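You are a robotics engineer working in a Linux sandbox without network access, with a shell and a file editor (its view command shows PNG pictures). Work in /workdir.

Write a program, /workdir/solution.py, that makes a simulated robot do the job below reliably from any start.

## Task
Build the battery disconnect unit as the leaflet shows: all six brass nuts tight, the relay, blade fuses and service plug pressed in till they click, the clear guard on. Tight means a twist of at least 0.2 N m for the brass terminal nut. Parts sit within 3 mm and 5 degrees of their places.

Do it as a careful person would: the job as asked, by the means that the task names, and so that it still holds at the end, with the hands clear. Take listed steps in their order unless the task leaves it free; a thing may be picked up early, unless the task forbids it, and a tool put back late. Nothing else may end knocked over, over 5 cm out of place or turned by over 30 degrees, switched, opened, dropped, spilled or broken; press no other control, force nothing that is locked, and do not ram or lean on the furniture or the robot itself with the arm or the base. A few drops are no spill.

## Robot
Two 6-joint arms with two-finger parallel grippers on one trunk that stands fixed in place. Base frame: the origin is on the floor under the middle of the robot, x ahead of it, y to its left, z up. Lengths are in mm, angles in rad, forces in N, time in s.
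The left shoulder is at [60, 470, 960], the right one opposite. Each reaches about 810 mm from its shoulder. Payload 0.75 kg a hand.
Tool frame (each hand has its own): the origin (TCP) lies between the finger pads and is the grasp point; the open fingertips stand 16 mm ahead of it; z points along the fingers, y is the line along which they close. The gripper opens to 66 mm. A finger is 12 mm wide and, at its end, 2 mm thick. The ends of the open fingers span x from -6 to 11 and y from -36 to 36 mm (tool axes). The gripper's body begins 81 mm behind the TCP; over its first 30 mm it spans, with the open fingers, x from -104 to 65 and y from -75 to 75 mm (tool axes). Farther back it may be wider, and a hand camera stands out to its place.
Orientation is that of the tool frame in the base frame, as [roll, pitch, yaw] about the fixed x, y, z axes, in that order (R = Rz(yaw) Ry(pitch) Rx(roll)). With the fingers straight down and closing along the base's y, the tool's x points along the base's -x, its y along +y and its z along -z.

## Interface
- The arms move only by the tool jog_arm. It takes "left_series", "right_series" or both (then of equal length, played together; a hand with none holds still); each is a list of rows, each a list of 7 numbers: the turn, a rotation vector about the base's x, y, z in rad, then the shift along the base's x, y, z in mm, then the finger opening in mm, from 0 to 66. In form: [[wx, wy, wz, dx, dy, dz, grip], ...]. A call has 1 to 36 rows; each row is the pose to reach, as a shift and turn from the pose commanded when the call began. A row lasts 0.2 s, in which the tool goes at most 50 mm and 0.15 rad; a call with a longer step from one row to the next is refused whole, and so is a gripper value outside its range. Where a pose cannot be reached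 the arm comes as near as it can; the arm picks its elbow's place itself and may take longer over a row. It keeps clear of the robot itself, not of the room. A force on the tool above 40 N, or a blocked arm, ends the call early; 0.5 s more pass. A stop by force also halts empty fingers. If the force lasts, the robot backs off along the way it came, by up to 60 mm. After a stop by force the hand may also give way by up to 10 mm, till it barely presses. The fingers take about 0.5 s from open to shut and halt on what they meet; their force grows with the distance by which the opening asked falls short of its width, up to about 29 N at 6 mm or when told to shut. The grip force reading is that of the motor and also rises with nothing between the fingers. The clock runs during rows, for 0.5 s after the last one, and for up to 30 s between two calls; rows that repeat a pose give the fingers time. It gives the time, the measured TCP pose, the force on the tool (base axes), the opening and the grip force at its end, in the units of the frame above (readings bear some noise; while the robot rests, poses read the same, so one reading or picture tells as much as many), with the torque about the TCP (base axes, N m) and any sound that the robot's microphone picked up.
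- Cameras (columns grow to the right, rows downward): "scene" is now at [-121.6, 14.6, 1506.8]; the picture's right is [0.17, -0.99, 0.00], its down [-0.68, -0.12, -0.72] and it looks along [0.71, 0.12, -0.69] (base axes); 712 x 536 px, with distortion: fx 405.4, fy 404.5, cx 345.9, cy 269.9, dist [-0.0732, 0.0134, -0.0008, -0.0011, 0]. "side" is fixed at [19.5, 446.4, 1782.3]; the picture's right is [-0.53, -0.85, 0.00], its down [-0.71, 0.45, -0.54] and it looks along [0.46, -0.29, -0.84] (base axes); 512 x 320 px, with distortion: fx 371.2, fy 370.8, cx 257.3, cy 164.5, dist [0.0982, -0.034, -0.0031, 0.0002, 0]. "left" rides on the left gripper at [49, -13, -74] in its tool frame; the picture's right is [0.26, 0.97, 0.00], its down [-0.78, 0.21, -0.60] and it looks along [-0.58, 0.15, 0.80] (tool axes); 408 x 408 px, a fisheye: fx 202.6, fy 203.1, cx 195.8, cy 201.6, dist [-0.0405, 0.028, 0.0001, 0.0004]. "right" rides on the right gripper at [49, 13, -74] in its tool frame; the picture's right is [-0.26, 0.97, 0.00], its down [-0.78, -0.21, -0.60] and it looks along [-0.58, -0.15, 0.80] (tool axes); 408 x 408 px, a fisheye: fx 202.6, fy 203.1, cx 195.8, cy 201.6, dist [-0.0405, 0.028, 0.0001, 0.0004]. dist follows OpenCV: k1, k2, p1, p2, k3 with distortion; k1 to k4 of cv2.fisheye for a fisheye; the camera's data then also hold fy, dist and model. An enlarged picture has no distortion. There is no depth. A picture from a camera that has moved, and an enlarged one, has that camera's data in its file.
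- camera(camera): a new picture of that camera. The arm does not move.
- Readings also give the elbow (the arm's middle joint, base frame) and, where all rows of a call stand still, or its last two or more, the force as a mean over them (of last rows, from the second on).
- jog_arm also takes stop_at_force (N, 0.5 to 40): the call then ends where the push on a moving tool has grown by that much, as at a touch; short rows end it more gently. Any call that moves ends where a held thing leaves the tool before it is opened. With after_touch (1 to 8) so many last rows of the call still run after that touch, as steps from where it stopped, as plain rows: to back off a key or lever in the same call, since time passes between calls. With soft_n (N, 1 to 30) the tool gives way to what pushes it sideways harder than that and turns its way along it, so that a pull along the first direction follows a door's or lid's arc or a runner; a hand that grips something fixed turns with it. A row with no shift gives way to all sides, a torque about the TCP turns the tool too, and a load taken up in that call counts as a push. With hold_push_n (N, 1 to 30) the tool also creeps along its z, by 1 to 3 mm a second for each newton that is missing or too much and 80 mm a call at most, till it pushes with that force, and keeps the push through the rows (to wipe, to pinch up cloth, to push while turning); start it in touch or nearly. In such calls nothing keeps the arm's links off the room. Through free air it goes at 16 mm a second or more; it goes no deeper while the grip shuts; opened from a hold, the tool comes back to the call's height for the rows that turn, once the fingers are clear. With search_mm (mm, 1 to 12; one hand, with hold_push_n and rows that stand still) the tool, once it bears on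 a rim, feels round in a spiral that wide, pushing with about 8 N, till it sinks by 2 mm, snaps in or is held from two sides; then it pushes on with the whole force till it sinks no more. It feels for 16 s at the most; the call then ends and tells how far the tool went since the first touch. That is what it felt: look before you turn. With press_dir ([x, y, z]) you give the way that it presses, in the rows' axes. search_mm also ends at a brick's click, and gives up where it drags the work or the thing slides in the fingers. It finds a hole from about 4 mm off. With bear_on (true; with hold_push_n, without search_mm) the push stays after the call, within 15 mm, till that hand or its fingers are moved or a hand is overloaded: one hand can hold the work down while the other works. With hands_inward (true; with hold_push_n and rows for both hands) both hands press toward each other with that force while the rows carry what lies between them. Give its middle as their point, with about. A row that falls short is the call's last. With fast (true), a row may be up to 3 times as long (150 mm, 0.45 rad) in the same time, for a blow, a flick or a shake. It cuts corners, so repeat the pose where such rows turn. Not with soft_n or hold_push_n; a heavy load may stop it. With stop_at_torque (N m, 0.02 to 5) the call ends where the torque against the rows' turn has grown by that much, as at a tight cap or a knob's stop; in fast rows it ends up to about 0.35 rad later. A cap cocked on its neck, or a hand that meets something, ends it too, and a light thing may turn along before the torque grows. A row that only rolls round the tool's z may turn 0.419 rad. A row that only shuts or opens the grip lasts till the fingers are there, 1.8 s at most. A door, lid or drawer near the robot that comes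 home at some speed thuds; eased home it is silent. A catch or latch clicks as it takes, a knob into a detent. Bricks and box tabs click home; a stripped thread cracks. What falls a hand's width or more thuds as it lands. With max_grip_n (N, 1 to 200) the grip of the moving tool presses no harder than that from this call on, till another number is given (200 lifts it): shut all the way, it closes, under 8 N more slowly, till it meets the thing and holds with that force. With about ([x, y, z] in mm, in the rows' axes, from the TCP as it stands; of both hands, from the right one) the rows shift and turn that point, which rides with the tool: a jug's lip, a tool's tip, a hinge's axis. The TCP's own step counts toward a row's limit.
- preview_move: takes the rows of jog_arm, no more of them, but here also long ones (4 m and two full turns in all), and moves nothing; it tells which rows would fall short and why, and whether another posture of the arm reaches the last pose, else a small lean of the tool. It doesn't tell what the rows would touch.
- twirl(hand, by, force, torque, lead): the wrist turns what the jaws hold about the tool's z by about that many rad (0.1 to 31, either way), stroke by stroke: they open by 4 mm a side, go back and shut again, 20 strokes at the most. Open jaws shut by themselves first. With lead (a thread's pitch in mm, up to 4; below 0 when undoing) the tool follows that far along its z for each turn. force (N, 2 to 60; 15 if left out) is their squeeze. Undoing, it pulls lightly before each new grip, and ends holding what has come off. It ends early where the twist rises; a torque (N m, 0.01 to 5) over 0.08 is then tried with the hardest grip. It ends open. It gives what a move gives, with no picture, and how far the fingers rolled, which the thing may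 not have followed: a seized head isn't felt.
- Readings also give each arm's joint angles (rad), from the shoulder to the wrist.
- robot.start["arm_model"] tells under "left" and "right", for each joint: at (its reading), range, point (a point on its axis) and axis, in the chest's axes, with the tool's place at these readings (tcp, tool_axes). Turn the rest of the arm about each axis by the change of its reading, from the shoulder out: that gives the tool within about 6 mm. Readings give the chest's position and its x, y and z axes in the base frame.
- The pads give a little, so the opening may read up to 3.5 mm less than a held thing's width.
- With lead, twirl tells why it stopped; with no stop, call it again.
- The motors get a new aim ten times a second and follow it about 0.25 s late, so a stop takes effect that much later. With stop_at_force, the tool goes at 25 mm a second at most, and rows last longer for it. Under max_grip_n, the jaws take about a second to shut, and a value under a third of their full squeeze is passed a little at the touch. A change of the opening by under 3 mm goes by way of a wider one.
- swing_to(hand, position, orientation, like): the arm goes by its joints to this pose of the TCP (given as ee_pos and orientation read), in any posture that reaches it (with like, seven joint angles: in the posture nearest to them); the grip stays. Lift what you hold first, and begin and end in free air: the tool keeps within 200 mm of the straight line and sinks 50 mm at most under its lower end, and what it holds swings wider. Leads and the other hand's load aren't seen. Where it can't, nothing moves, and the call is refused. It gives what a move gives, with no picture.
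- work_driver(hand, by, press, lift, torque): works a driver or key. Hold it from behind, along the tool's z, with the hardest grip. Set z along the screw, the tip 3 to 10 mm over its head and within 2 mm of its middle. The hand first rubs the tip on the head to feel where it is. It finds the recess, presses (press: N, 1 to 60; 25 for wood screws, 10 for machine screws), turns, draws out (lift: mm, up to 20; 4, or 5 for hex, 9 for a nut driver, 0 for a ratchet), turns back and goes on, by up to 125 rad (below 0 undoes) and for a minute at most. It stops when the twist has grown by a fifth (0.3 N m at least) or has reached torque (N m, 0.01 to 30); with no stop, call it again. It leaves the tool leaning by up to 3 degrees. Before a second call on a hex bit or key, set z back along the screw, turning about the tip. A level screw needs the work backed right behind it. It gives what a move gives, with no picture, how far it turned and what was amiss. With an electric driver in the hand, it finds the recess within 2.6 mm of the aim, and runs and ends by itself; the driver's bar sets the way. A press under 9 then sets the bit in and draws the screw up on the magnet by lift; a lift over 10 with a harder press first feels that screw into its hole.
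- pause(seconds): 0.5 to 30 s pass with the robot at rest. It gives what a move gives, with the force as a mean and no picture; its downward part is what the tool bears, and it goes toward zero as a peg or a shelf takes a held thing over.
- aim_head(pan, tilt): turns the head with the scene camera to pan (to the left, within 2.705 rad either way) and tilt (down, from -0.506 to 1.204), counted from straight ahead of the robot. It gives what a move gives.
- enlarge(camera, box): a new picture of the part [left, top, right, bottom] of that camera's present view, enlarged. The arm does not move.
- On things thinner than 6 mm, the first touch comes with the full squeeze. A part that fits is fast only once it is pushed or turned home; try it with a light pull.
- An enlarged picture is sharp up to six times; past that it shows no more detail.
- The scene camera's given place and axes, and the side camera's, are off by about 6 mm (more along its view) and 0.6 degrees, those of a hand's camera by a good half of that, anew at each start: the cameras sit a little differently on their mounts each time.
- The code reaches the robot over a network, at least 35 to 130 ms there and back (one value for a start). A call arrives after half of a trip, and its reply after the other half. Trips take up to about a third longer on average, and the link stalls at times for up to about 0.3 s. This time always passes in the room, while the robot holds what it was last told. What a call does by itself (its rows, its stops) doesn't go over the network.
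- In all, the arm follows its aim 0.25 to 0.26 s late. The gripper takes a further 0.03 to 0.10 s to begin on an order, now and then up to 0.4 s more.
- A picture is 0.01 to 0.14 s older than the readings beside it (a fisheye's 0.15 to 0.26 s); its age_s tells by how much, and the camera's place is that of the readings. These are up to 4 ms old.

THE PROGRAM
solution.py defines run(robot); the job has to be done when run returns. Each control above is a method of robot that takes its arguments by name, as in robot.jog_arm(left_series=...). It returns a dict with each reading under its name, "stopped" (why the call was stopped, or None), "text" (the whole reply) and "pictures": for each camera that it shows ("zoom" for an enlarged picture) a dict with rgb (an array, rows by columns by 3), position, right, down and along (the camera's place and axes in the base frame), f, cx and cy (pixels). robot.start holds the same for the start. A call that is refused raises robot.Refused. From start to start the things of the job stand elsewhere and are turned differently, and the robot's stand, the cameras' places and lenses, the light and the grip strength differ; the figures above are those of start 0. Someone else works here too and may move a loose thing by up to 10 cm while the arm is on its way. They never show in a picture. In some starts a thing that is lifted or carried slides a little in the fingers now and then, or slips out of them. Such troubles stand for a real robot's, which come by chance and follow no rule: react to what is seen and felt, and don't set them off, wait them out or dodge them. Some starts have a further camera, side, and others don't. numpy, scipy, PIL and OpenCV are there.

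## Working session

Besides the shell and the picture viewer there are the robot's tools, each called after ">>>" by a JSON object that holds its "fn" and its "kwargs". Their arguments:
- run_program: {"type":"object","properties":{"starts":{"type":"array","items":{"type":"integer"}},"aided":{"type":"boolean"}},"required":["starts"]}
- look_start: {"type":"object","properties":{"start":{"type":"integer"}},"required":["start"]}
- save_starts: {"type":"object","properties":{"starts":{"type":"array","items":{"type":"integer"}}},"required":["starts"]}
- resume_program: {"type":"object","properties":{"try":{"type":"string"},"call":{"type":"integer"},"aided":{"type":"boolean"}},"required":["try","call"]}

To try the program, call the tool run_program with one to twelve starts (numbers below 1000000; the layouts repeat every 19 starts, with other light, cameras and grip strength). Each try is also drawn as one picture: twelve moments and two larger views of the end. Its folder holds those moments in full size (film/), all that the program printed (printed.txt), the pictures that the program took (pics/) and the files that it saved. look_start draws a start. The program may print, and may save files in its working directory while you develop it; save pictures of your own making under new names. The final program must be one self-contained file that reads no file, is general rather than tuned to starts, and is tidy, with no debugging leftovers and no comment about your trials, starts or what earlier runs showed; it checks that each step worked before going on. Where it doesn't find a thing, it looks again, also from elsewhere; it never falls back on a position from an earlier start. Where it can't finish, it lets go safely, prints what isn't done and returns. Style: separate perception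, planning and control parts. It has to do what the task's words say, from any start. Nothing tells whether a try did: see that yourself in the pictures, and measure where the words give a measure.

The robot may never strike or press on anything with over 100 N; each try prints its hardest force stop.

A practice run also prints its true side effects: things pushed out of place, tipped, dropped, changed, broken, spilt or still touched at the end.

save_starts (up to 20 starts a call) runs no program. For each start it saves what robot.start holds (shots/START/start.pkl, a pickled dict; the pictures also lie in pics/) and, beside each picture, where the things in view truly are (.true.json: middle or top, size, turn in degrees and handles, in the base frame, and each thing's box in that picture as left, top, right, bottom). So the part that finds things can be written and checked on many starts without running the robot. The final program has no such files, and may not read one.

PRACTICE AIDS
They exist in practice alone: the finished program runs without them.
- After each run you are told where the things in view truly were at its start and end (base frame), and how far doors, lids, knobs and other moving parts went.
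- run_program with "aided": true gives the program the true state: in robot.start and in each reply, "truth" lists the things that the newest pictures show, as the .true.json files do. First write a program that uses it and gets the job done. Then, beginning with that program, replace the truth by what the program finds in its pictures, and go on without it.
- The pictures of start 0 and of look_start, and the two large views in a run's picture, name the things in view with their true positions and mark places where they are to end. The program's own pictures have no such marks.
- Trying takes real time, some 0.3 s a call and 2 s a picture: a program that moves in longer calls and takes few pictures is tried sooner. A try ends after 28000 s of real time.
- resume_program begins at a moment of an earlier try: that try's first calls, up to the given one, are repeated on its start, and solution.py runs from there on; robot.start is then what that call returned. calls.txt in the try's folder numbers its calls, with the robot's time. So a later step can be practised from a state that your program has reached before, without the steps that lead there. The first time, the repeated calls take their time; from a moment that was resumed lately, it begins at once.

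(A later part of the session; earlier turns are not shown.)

```bash
cd /workdir; sed -n 44,165p src/i_planning.py
```

```text
        for yaw, lean in list(itertools.product(yaws, (0, -10, 10, -20, 20)))[1:] if skewed else ():
            ways = self._ways(thing.kind, askew(thing.pose @ holds.poses, yaw, lean), relief, (9.0, 6.0))
            ways.costs[:] += 1 + math.hypot(yaw, lean) / 10
            better = ways.costs < best.costs
            better[better] = clear_of(thing.shape, inverse(thing.pose) @ ways.tools[better], np.maximum(ways.openings - 3, holds.widths + 2)[better])
            for old, new in zip(best, ways):
                old[better] = new[better]
        for tried in (tried for tried in shunned if tried.kind is thing.kind and norm(tried.spot - thing.middle()) < 15):
            a = self.arms.index(tried.arm)
            best.costs[a, np.einsum("ij,hij->h", tried.axes, best.tools[a, :, :3, :3]) > 2.85] += 4
        return best

    def ends(self, place, chassis, relief):
        """For each arm and hold: what it costs to put a thing into its place with the chassis at this pose, and by which of its turns."""
        goals = np.array([chassis @ place.pose @ make_pose(turn) for turn in place.kind.turns])
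        costs = np.array([self._ways(place.kind, T @ self.holds(place.kind).poses, relief, (3.0,), place.depth + 15).costs for T in goals])
        return 1.3 * costs.min(0), goals[costs.argmin(0)]

    def _at_rest(self, kind, R):
        """For each arm and hold: about what it costs on the bare bench, when a thing lies turned by R."""
        holds, costs = self.holds(kind), np.full((len(self.arms), len(self.holds(kind).poses)), np.inf)
        tools = shift(500, 0, self.world.bench_z) @ self._lying(kind, R) @ holds.poses
        usable, bare = from_above(tools, kind), Relief([], self.world.bench_z)
        for arm, row in zip(self.arms, costs):
            row[usable] = holds.costs[usable] / 2 + bare.access(arm, tools[usable], holds.widths[usable], (4.5,))[0]
        return costs, slant_cost(tools)

    def _with_regrasp(self, kind, ends):
        """The costs of ends, where the same arm may set the thing down once more on the way."""
        options = [ends]
        for R in RESTS[kind]:
            there = sum(self._at_rest(kind, R))
            options.append(there + (there + ends).min(1, keepdims=True) + self.REGRASP + 1)
        return np.min(options, 0)

    def _move(self, thing, starts, way, goal, final):
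        holds, (a, h) = self.holds(thing.kind), np.unravel_index(way, starts.costs.shape)
        return Move(thing, self.arms[a], inverse(thing.pose) @ starts.tools[a, h], holds.poses[h], holds.widths[h], starts.openings[a, h], goal, final)

    def _chain(self, thing, place, shunned, ignored=()):
        """The cost of the cheapest chain of moves that takes the thing to its place, and the first of them."""
        relief = self.relief([thing, *ignored])
        ends, goals = self.ends(place, self.world.chassis.pose, relief)
        for skewed in (False, True):
            starts = self._starts(thing, relief, shunned, skewed)
            direct = starts.costs + ends
            best = direct.min(), self._move(thing, starts, direct.argmin(), goals.reshape(-1, 4, 4)[direct.argmin()], True)
            for regrasps in (1, 2):
                if best[0] > regrasps * (self.REGRASP + 2):
                    onward = ends if regrasps == 1 else self._with_regrasp(thing.kind, ends)
                    cost, move = self._to_rest(thing, starts, onward, bound=best[0] - self.REGRASP)
                    best = (cost + self.REGRASP, move) if move else best
            if best[0] < self.DEAR:
                break
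        return best if best[0] < np.inf else NO_PLAN

    def next_move(self, thing, place, shunned=()):
        """The next move toward having the thing in its place, which may be to take another one out of the way; or None."""
        cost, move = self._chain(thing, place, shunned)
        self.cost = cost  # build: drop
        if cost > self.DEAR:
            centres = np.array([thing.middle(), apply(self.world.chassis.pose @ place.pose, thing.shape.middle)])
            apart = {other: np.linalg.norm(centres - other.middle(), axis=1).min() for other in self.world.things if other is not thing and not other.place}
            near = sorted((other for other in apart if apart[other] < 170 + other.shape.radius), key=apart.get)
            for count in range(1, len(near) + 1):
                if self._chain(thing, place, shunned, near[:count])[0] < cost - 2 * self.REGRASP:
                    return self.aside(near[count - 1], [self._zone(centre, 320) for centre in centres], shunned) or move
        return move or self.aside(thing, (), shunned)

    def _zone(self, centre, width):
        return Body(Shape([drum(*centre[:2], span(self.world.bench_z, 2 * FLOOR), width, "clear")]), np.eye(4))

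    def aside(self, thing, keep_off, shunned, onward=None):
        """A move that sets the thing down somewhere else with room, or None."""
        relief, best = self.relief([thing]), NO_PLAN
        for skewed in (False, True):
            if best[0] > self.DEAR:
                best = self._to_rest(thing, self._starts(thing, relief, shunned, skewed), onward, keep_off)
        return best[1]

    def _to_rest(self, thing, starts, onward, keep_off=(), bound=np.inf):
        """The cost of the cheapest move, under bound, that sets the thing down, and that move. onward: what it then costs to go on with each arm and hold."""
        relief, best = self.relief([thing] * (onward is not None), keep_off), NO_PLAN
        for rank, R in enumerate(self._faces(thing)):
            cost, way, rest = self._by_rest(thing, R, relief, starts.costs + 0.5 * (rank > 0), onward, min(bound, best[0]))
            if rest is not None:
                best = cost, self._move(thing, starts, way, rest, False)
        return best

    def drag(self, thing):
        """How to slide a thing that offers no hold to where it has one. None if there is no need or no way."""
        relief, holds, ways = self.relief([thing]), self.holds(thing.kind), []
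        if self._starts(thing, relief, (), True).costs.min() < np.inf:
            return None
        for length, way in itertools.product((30, 50, 70), around(UP, X_AXIS, range(0, 360, 20))):
            poses = np.array([shift(*length * share * way) @ thing.pose for share in np.linspace(0.25, 1, 7)])
            level = np.ptp(self.world.ground(apply(poses[-1], thing.shape.hull)) - thing.corners()[:, 2].min()) < 1
            if level and self.world.on_bench(poses[-1, :3, 3], 40) and relief.gap(shift(z=3) @ poses, thing.shape.skin(5.0), 1.0).min() > 0:
                ways.append((self._ways(thing.kind, poses[-1] @ holds.poses, relief, (6.0,)).costs.min() + length / 40, length * way))
        cost, way = min(ways, key=lambda option: option[0], default=NO_PLAN)
        if cost == np.inf:
            return None
        top, options = np.r_[apply(thing.pose, thing.kind.plain.middle)[:2], thing.corners()[:, 2].max()], []
        tools = np.array([make_pose(tool_axes(*np.multiply(angles, DEG))) for angles in itertools.product(range(0, 60, 5), range(-90, 91, 15), range(0, 360, 15))])
        tips = spread(tools, FINGERTIPS)
        tools[:, :3, 3] = top - tips[np.arange(len(tips)), tips[..., 2].argmin(1)]
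        for arm in self.arms:
            costs = posture_cost(arm, tools) + posture_cost(arm, shift(*way) @ tools)
            some = tools[costs < np.inf]
            gaps = relief.hand_gap(arm, np.array([backed(some), some, shift(*way) @ some]), 0, 8.0).min(0)
            costs[costs < np.inf] += np.where(gaps > 2, (8 - gaps) / 2, np.inf)
            options.append((costs.min(), Drag(arm, tools[costs.argmin()], way)))
        cost, drag = min(options, key=lambda option: option[0])
        return drag if cost < np.inf else None

    def putting_costs(self, arm, poses, anyhow=False):
        """What it costs the arm to put what it holds, as it holds it, at each of these poses; anyhow: only how far it is from being able to."""
        tools = poses @ inverse(arm.held.grasp)
        gaps = self.relief([arm.held.thing]).hand_gap(arm, shift(z=2) @ tools, arm.width() + 7, 1.0)
        if anyhow:
            return -np.minimum(joint_slack(arm.model.solve(tools)), 0.3) - gaps / 20
        return posture_cost(arm, tools, 20, arm.held.thing.kind.weight) + np.where(gaps > -2, 1 - gaps, np.inf)
```

```bash
cd /workdir; sed -n 55,100p src/j_skills.py; cat src/f_world.py
```

```text
    def back_off(self, arm, upward=False):
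        """Draws the hand back along its fingers, or straight up, as far as the arm allows."""
        T = arm.pose()
        poses = np.array([shift(z=LIFT * share) @ T if upward else backed(T, HOVER * share) for share in np.linspace(1, 0.3, 8)])
        arm.glide(arm.line(poses[np.argmax(np.r_[joint_slack(arm.model.solve(poses[:-1])) > -0.05, True])]), 60)

    def calibrate(self, arm, views=9):
        """Looks at the chassis from the postures in which the arm's model is least sure."""
        lookouts = self.planner.lookouts(arm, apply(self.world.chassis.pose, (0, 0, 40)))
        for _ in range(2 * views):
            if len(arm.model.sightings) >= views or not lookouts:
                break
            if arm.model.sightings:
                k = np.argmax([np.linalg.slogdet(arm.model.doubt(q))[1] - 0.15 * norm(q - arm.joints()) for q in lookouts])
            else:
                k = np.argmin([arm.model.pose(q)[2, 2] + abs(q[3]) + abs(q[5]) / 3 for q in lookouts])
            self.travel(arm, lookouts.pop(k), WIDEST)
            self.eyes.take_bearings(arm)
        if len(arm.model.sightings) < 4:
            raise Trouble(f"the {arm.side} hand's camera could not find the chassis")
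        self.say("calibrated", len(arm.model.sightings), np.abs(arm.model.misses()[:, :3]).max(1))  # build: drop
        self.park(arm)

    def look_from_near(self, point):
        """Brings the nearer arm's camera to where it sees a point well. Gives the arm."""
        arm = min(self.arms, key=lambda arm: norm(arm.chain.shoulder - point))
        lookouts = self.planner.lookouts(arm, point)
        if not lookouts:
            raise Trouble("no hand can get a look at that spot")
        self.make_way(arm)
        self.travel(arm, min(lookouts, key=lambda q: norm((arm.model.pose(q) @ arm.model.mount())[:3, 3] - point - 100 * UP)), WIDEST)
        return arm

    # Taking and leaving

    def take(self, move):
        """Picks a thing up. Tells whether it lay as the move was planned for; if not, it is left lying."""
        arm, thing, planned = move.arm, move.thing, move.thing.pose
        self.hover(arm, planned @ move.pick, move.opening)
        if not self.eyes.inspect(thing, arm):
            raise Lost(thing)
        far, turn = thing.kind.off(thing.pose, planned)
        T = self.planner.off_the_ground(thing, thing.pose @ move.pick, move.opening)
        self.say("take", thing.kind.name, arm.side, "off %.1f %.1f tilt %.0f up %.1f" % (far, turn / DEG, 180 - tilt_of(T) / DEG, (T - thing.pose @ move.pick)[2, 3]))  # build: drop
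        if far > 4 or turn > 9 * DEG or joint_slack(arm.model.solve(T)) < -0.005:
from e_search import *  # build: drop

# ----------------------------------------------------------------------------
# Perception: what stands where on the bench
# ----------------------------------------------------------------------------
# The bench's frame lies midway between the two mats: x to the right, y to the back.

USUAL_BENCH_Z = 740.0
TRAY_X = (-305.0, 305.0)
BENCH_X, BENCH_Y = (-610.0, 600.0), (-214.0, 350.0)
LEAFLET = Shape([box((-212, 212), (y, y + 9), (1.73 * (y - 168), 1.73 * (y - 159)), "white", edges=False) for y in range(168, 330, 8)])
TUB = Shape([box((595, 900), (60, 400), (0, 130), "white", edges=False)])
DECK = Shape([box((0, 208), (-780, 780), (0, 892), "clear", edges=False)])      # the robot's own, in the base frame, with the berth that the arms give it


def stitched(tiles, wide):
    """One picture out of enlarged parts of the picture wide, each brought to its brightness."""
    f = float(np.median([t["f"] for t in tiles]))
    corners = np.array([(np.array([(0, 0), t["rgb"].shape[1::-1]]) - (t["cx"], t["cy"])) * f / t["f"] for t in tiles])
    low, size = corners[:, 0].min(0), (corners[:, 1].max(0) - corners[:, 0].min(0)).astype(int)
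    rgb, whole = np.zeros((size[1], size[0], 3), np.uint16), Picture(wide)
    for tile in tiles:
        part = Picture(tile)
        grid = np.stack(np.meshgrid(*(np.linspace(10, n - 10, 30) for n in part.size)), -1)
        there = whole.project(part.pose[:3, 3] + 1000 * part.rays(grid)).reshape(grid.shape)
        gain = np.median((whole.sample(there) + 1) / (part.sample(grid, 4) + 1), (0, 1))
        scale = f / tile["f"]
        warp = np.c_[np.eye(2) * scale, -low - 0.5 - part.centre * scale]
        cv2.warpAffine(np.maximum(part.rgb * gain, 1).astype(np.uint16), warp, tuple(size), dst=rgb,
                       flags=cv2.INTER_CUBIC, borderMode=cv2.BORDER_TRANSPARENT)
    return dict(tiles[0], rgb=rgb, f=f, fy=f * tiles[0].get("fy", tiles[0]["f"]) / tiles[0]["f"], cx=-low[0], cy=-low[1])


class World:
    """The bench and the things on it."""

    def __init__(self):
        self.bench_z = USUAL_BENCH_Z
        self.head = self.bench = self.chassis = None
        self.trays, self.furniture, self.things, self.ghosts = [], [], [], []

    def bodies(self, without=()):
        return [b for b in [self.chassis, *self.trays, *self.things] if b is not None and b not in without]

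    def move_chassis(self, pose):
        for thing in self.things:
            if thing.place:
                thing.pose = pose @ inverse(self.chassis.pose) @ thing.pose
        self.chassis.pose = pose

    def of_kind(self, kind):
        return [thing for thing in self.things if thing.kind is kind]

    def ground(self, points):
        """The height of the bench, a mat or the chassis' plate under each point."""
        z = np.full(points.shape[:-1], self.bench_z)
        for body, height in [(tray, MAT) for tray in self.trays] + [(self.chassis, FLOOR)] * (self.chassis is not None):
            local = apply(inverse(body.pose), points)[..., :2]
            z[(np.abs(local) < body.shape.bounds[1, :2]).all(-1)] = self.bench_z + height
        return z

    def over_chassis(self, thing, margin=0.0):
        return (np.abs(apply(inverse(self.chassis.pose), thing.middle())[:2]) < CHASSIS.shape.bounds[1, :2] + margin).all()

    def on_bench(self, points, margin=0.0):
        x, y = np.moveaxis(apply(inverse(self.bench), points)[..., :2], -1, 0)
        return (x > BENCH_X[0] + margin) & (x < BENCH_X[1] - margin) & (y > BENCH_Y[0] + margin) & (y < BENCH_Y[1] - margin)

    def lowered(self, shape, T, ray):
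        """The pose slid along ray till the shape rests on the ground."""
        points = apply(T, shape.points)
        return shift(*ray * (points[:, 2] - self.ground(points)).min() / max(-ray[2], 0.2)) @ T

    def lay_out(self, picture):
        """Finds the chassis and the mats in the head's picture, and corrects the camera's pose so that they lie level."""
        self.head, colouring = picture.frame, Colouring(picture, self.bench_z)
        x, y, _ = np.moveaxis(colouring.level(self.bench_z, 4), -1, 0)
        logs = colouring.logs[::4, ::4][(x > 380) & (x < 650) & (np.abs(y) < 560) & colouring.valid[::4, ::4]]
        light = logs.mean(1)
        colouring.balance(np.median(logs[(light > np.percentile(light, 78)) & (light < np.percentile(light, 92))], 0))
        self.bench = self._find_mats(colouring)
        self.trays = [Thing(kind, self.bench @ shift(x)) for kind, x in zip(TRAYS, TRAY_X)]
        found = self.candidates(colouring, CHASSIS)
        if not found:
            return None
        self.chassis = found[0][1].expect((3, 3, 25), (1.0 * DEG, 1.0 * DEG, 2 * DEG))
        Fit([(picture, self.chassis)], [self.chassis], [self.chassis], 1500).run((4, 2, 1), search=True)
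        seen = self.chassis.pose
        level = make_pose(rot_z(yaw_of(seen)), seen[:3, 3])
        picture.frame.pose = level @ inverse(seen) @ picture.frame.pose
        self.chassis.pose, self.bench_z = level, level[2, 3]
        self.bench = self._find_mats(colouring)
        for tray, x in zip(self.trays, TRAY_X):
            tray.pose = self.bench @ shift(x)
            Fit([(picture, tray)], [tray.expect((5, 5, 0.5), (1e-3, 1e-3, 1.5 * DEG))], self.bodies(), 800).run((6, 3, 2), search=True)
        bodies = [body.expect((2, 2, 0.02), (1e-5, 1e-5, DEG), make_pose(rot_z(yaw_of(body.pose)), [*body.pose[:2, 3], self.bench_z]))
                  for body in self.bodies()]
        Fit([(picture, body) for body in bodies], [picture.frame.expect(2, 0.2 * DEG)] + bodies, bodies, 2000).run((2, 1))
        left, right = (tray.pose[:3, 3] for tray in self.trays)
        self.bench = make_pose(rot_z(math.atan2(*(right - left)[1::-1])), (left + right) / 2)
        self.furniture = [Body(LEAFLET, self.bench), Body(TUB, self.bench), Body(DECK, np.eye(4))]
        return self.chassis

    def _find_mats(self, colouring):
        """The bench's frame: where two dark rectangles lie in light surroundings."""
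        cell, best = 4.0, (-np.inf, None)
        u, v = np.meshgrid(np.arange(-470, 471, cell), np.arange(-190, 191, cell))
        beyond = np.maximum(np.abs(np.abs(u) - TRAY_X[1]) - 140, np.abs(v) - 165)
        kernel = (((beyond < 0) & (beyond > -20)) * 1.0 - ((beyond > 0) & (beyond < 20))).astype(np.float32)
        dark = np.clip(-colouring.light / 0.4, 0, 1) * 2 - 1
        dark = (dark * colouring.valid * (colouring.saturation < 0.12)).astype(np.float32)
        x, y = np.meshgrid(np.arange(-720, 721, cell), np.arange(-400, 401, cell))
        for yaw in np.arange(-110, -69, 2) * DEG:
            T = make_pose(rot_z(yaw), (530, 0, self.bench_z))
            cells = colouring.picture.project(apply(T, np.stack([x, y, np.full_like(x, MAT)], -1))) / colouring.stride
            match = cv2.matchTemplate(cv2.remap(dark, cells.astype(np.float32), None, cv2.INTER_LINEAR), kernel, cv2.TM_CCORR)
            row, column = np.unravel_index(match.argmax(), match.shape)
            if match.max() > best[0]:
                best = match.max(), T @ shift(x[row, column] - u[0, 0], y[row, column] - v[0, 0])
        return best[1]

    def coloured(self, picture, others):
        """The picture's colouring, balanced where the bench or a mat should show, with what others account for set aside."""
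        colouring = Colouring(picture, self.bench_z)
        some = np.s_[::5, ::5]
        ground, logs = colouring.level(self.bench_z, 5).reshape(-1, 3), colouring.logs[some].reshape(-1, 3)
        eye = picture.pose[:3, 3]
        _, material, index = cast_rays(self.bodies() + self.furniture + others, eye, unit(ground - eye))
        mat = material == MATERIAL["mat"]
        plain = (mat | (index < 0) & self.on_bench(ground, 10)) & colouring.valid[some].ravel()
        logs = (logs + 0.5 * mat[:, None])[plain] if plain.sum() > 20 else logs
        colouring.balance(np.median(logs, 0) + np.percentile(logs.mean(1), 60) - np.median(logs.mean(1)))
        for body in others:
            colouring.claim(body)
        return colouring

    def candidates(self, colouring, kind, others=(), near=None):
        """Likely things of a kind in the picture, as (merit, thing), the best first. near: (point, distance) to which the search keeps."""
        lifted = colouring.level(near[0][2] if near else self.bench_z + MAT + kind.plain.middle[2], 4)
        x, y = np.moveaxis(apply(inverse(self.bench), lifted)[..., :2], -1, 0)
        allowed = self.on_bench(lifted, -15) & ((np.abs(x) > 214) | (y < 165))
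        if near:
            allowed &= np.linalg.norm(lifted - near[0], axis=-1) < near[1] + kind.plain.radius / 2
        allowed = cv2.resize(allowed.astype(np.uint8), colouring.valid.shape[::-1], interpolation=cv2.INTER_NEAREST) > 0
        found = []
        for seed in colouring.seeds(kind, allowed, 3 if near else 2 * kind.count + 8):
            for floor_z in self.floors(colouring.picture, kind, seed)[:None if near else 1]:
                search = Search(colouring, kind, seed, floor_z)
                poses = search.run(1 + kind.level, UPRIGHT)
                poses += [] if kind.level else search.run(2, ON_FACE + ON_SIDE) + search.run(3, UPRIGHT + ON_FACE + ON_SIDE + [rot_x(math.pi)], True)
                guesses = [T for T, mean in poses if mean > 0.15 or kind is CHASSIS]
                if guesses:
                    found.append(self.best_of(kind, guesses, [colouring.picture], list(others), search))
        return sorted(found, key=lambda f: -f[0])

    def floors(self, picture, kind, pixel):
        """The heights at which a thing seen at a pixel may rest: on the ground, or on what stands on the chassis."""
        if kind is CHASSIS:
            return [self.bench_z]
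        under = lambda z: self.ground(picture.on_level(pixel, z + 15))[0]
        return [under(self.bench_z)] + [z for z in self.bench_z + np.arange(FLOOR + 15, 80, 15) if under(z) > self.bench_z + MAT]

    def search_at(self, colouring, kind, pixel):
        return Search(colouring, kind, pixel, self.floors(colouring.picture, kind, pixel)[0])

    def best_of(self, kind, guesses, pictures, others, search=None):
        """Fits each guess, the best one's look-alikes, and the nearest poses of rest. Gives the merit of the best, and it as a thing."""
        judge = functools.partial(self._judge, kind, pictures, others, search)
        tried = [judge(T) for T in guesses]
        _, merit, best = max(tried, key=lambda t: t[0])
        if (merit > 0.08 or self._by_hand(pictures, best.pose)) and not kind.level:
            tried += [judge(T) for T in kind.look_alikes(best.pose)]
            for _, _, thing in sorted(tried, key=lambda t: -t[0])[:2]:
                R = thing.pose[:3, :3]
                axis = R[:, np.abs(R[2]).argmax()]
                if abs(axis[2]) > math.cos(28 * DEG):
                    tried.append(judge(turned_about(thing.pose, rotation_between(axis * np.sign(axis[2]), UP), thing.middle()), True))
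        return max(tried, key=lambda t: t[0])[1:]

    @staticmethod
    def _by_hand(pictures, T):
        return norm(pictures[-1].pose[:3, 3] - T[:3, 3]) < 450

    def _judge(self, kind, pictures, others, search, start, resting=False):
        """Fits a guess to the pictures' edges. Gives its rank among other guesses, its merit, and the thing."""
        thing, fit, by_hand = Thing(kind, start), None, self._by_hand(pictures, start)
        grounded = kind is not CHASSIS and (resting or not by_hand)
        tilt, yaw = (2 * DEG, 3 * DEG) if kind.level else (1.5 * DEG if resting else 10 * DEG, 10 * DEG)
        for searching, steps in ((True, (1.8, 0.9) if kind.level or by_hand else (0.9,)), (False, (0.6, 0.25) if by_hand else (0.9, 0.3))):
            ray = unit(thing.middle() - (pictures[-1] if grounded else self.head).pose[:3, 3])
            if grounded:
                thing.pose = self.lowered(kind.shape, thing.pose, ray)
            thing.expect((4, 4, 0.5 if grounded and by_hand else 4), (tilt, tilt, yaw), make_pose(start[:3, :3], thing.pose[:3, 3]) if resting else None)
            thing.weight[:3, :3] -= np.outer(ray, ray) * (1 / 4 ** 2 - 1 / 10 ** 2) * (not grounded)
            fit = Fit([(picture, thing) for picture in pictures], [thing], others + [thing], 250).run(steps, searching, thing.middle())
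        if grounded and not by_hand:
            thing.pose = self.lowered(kind.shape, thing.pose, ray)
        quality = np.mean([share for share, count in (fit.quality(picture=picture) for picture in pictures) if count > 10] or [0])
        mean, area = search.mean_evidence(thing.pose) if search else (0.6, 1)
        merit = quality * min(1, quality / 0.35) ** 2 * max(mean, 0) * self._plausible(thing)
        odds = (1.15 if resting else 1) * (1 if self._stays(thing, others) else 0.6)
        if by_hand:
            odds *= fit.quality(picture=pictures[-1])[1] ** 0.7     # the more edges it accounts for, the better
        elif thing.pose[2, 2] < -0.6 and kind is not MAIN_FUSE:
            odds *= 0.55
        thing.debug = quality, mean, fit  # build: drop
        return quality * merit * area ** 0.5 * odds, merit, thing

    def _stays(self, thing, others):
        """Whether a thing would stay as it lies: on a broad side, or against something."""
        up = np.abs(thing.pose[2, :3])
        if up[0] < 0.2 if thing.kind is MAIN_FUSE else (up[0] if thing.kind in BLADE_FUSES else up.max()) > 0.975:
            return True
        points = apply(thing.pose, thing.shape.skin(4.0))
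        points = points[points[:, 2] > self.ground(points) + 4]
        return any(body.shape.gap(apply(inverse(body.pose), points), 3).min(initial=3) < 2.5 for body in others)

    def _plausible(self, thing):
        """Near 1 round the kit; less toward the back of the bench, and for a thing that would stick in the leaflet or in the bench."""
        x, y, z = apply(inverse(self.bench), thing.corners()).T
        sunk = max(0, (y - LEAFLET.bounds[0, 1] - 8)[np.abs(x) < 205].max(initial=0)) * (thing.kind is not GUARD)
        sunk = max(sunk, 2 * (-z.min() - 4) * (thing.kind is not CHASSIS))
        return math.exp(-0.5 * (max(0, y.mean() - 230) / 70) ** 2 - 0.5 * (sunk / 8) ** 2)

    def shows(self, picture, thing, others):
        """Whether the picture shows a thing where it is believed to be."""
        seen = Thing(thing.kind, thing.pose).expect(1.5, 2 * DEG)
        quality = Fit([(picture, seen)], [seen], others + [seen], 250).run((1.2, 0.6, 0.3), at=seen.middle()).quality()[0]
        print("   shows", thing.kind.name, "%.2f" % quality) if quality < 0.45 else None  # build: drop
        return quality > 0.25

    def evidence(self, colouring, thing):
        pixel = colouring.picture.project(apply(thing.pose, thing.kind.plain.middle))
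        return self.search_at(colouring, thing.kind, pixel).mean_evidence(thing.pose)[0]

    def forget(self, thing):
        """Drops a thing that is not where it was believed to be. Its like at that spot is trusted less from now on."""
        self.things.remove(thing)
        self.ghosts.append(thing)

    def find(self, picture, kinds, others=(), near=None):
        """Seeks the things of these kinds that are missing, and adds those that it finds."""
        known = self.bodies() + list(others)
        colouring, found = self.coloured(picture, known), []
        for least in (0.3, 0.2, 0.12):
            for kind in (kind for kind in kinds if len(self.of_kind(kind)) < kind.count):
                for merit, thing in self.candidates(colouring, kind, known, near):
                    merit *= 0.55 ** sum(ghost.kind is kind and norm(ghost.middle() - thing.middle()) < 10 for ghost in self.ghosts)
                    found += [(merit, max(0.1, self.evidence(colouring, thing)), thing)] if merit > 0.12 else []
            for merit, evidence, thing in sorted(found, key=lambda c: -c[0] * c[2].shape.radius ** 0.5):
                if len(self.of_kind(thing.kind)) < thing.kind.count and merit * self.evidence(colouring, thing) / evidence > least:
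                    self.things.append(thing)
                    known.append(thing)
                    colouring.claim(thing)
                    thing.round = least  # build: drop
```

```bash
cd /workdir; cat runs/049_start130/printed.txt | cut -c1-250 | head -40; wc -l runs/049_start130/calls.txt; head -3 runs/049_start130/calls.txt; echo; cat runs/049_start123/printed.txt | cut -c1-250 | head -40; echo; cat runs/049_start122/printed.txt | cut -c1-250 | head -30
```

```text
Trouble: the nut slipped from the left hand.
Trouble: the green blade fuse did not follow the fingers.
Trouble: the green blade fuse did not follow the fingers.
Trouble: the green blade fuse did not follow the fingers.
Trouble: the green blade fuse did not follow the fingers.
Trouble: the green blade fuse did not follow the fingers.
Trouble: the green blade fuse did not follow the fingers.
Trouble: the green blade fuse did not follow the fingers.
Trouble: the green blade fuse did not follow the fingers.
Giving up: the step failed again and again.
Not done: green blade fuse, blue blade fuse, guard, service plug.
1367 runs/049_start130/calls.txt
1 0.8 s swing_to
2 1.6 s swing_to
3 5.2 s jog_arm

Trouble: the nut slipped from the left hand.
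Trouble: the nut slipped from the left hand.
Trouble: the nut slipped from the left hand.
Trouble: the nut slipped from the left hand.
Trouble: the nut is not where it was.
Trouble: the fingers missed the nut.
Trouble: the nut is no longer on its stud.
Trouble: there is no way to get the front right nut into its place.
Trouble: there is no way to get the front right nut into its place.
Trouble: there is no way to get the front right nut into its place.
Trouble: there is no way to get the front right nut into its place.
Trouble: there is no way to get the front right nut into its place.
Trouble: there is no way to get the front right nut into its place.
Giving up: the step failed again and again.
Not done: front right nut tight, barrier plate, relay, resistor, yellow blade fuse, green blade fuse, blue blade fuse, guard, service plug.

Trouble: the contactor is not where it was.
Trouble: the right arm was stopped: stopped in row 7 (right hand): the force on the tool passed its limit at 40 N (the readings are from after the stop); the commanded pose is now the measured one.
Trouble: the right arm was stopped: stopped in row 5 (right hand): the force on the tool passed its limit at 40 N (the readings are from after the stop); the commanded pose is now the measured one.
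Trouble: the right hand did not get to where it was sent.
Trouble: the right hand did not get to where it was sent.
Trouble: the right hand did not get to where it was sent.
Trouble: the right arm was stopped: stopped in row 9 (right hand): the force on the tool passed its limit at 40 N (the readings are from after the stop); the commanded pose is now the measured one.
Trouble: the right hand did not get to where it was sent.
Giving up: the step failed again and again.
Not done: back contactor, front contactor, main fuse, current sensor, back left nut, back left nut tight, back middle nut, back middle nut tight, back right nut, back right nut tight, front left nut, front left nut tight, front middle nut, front midd
```

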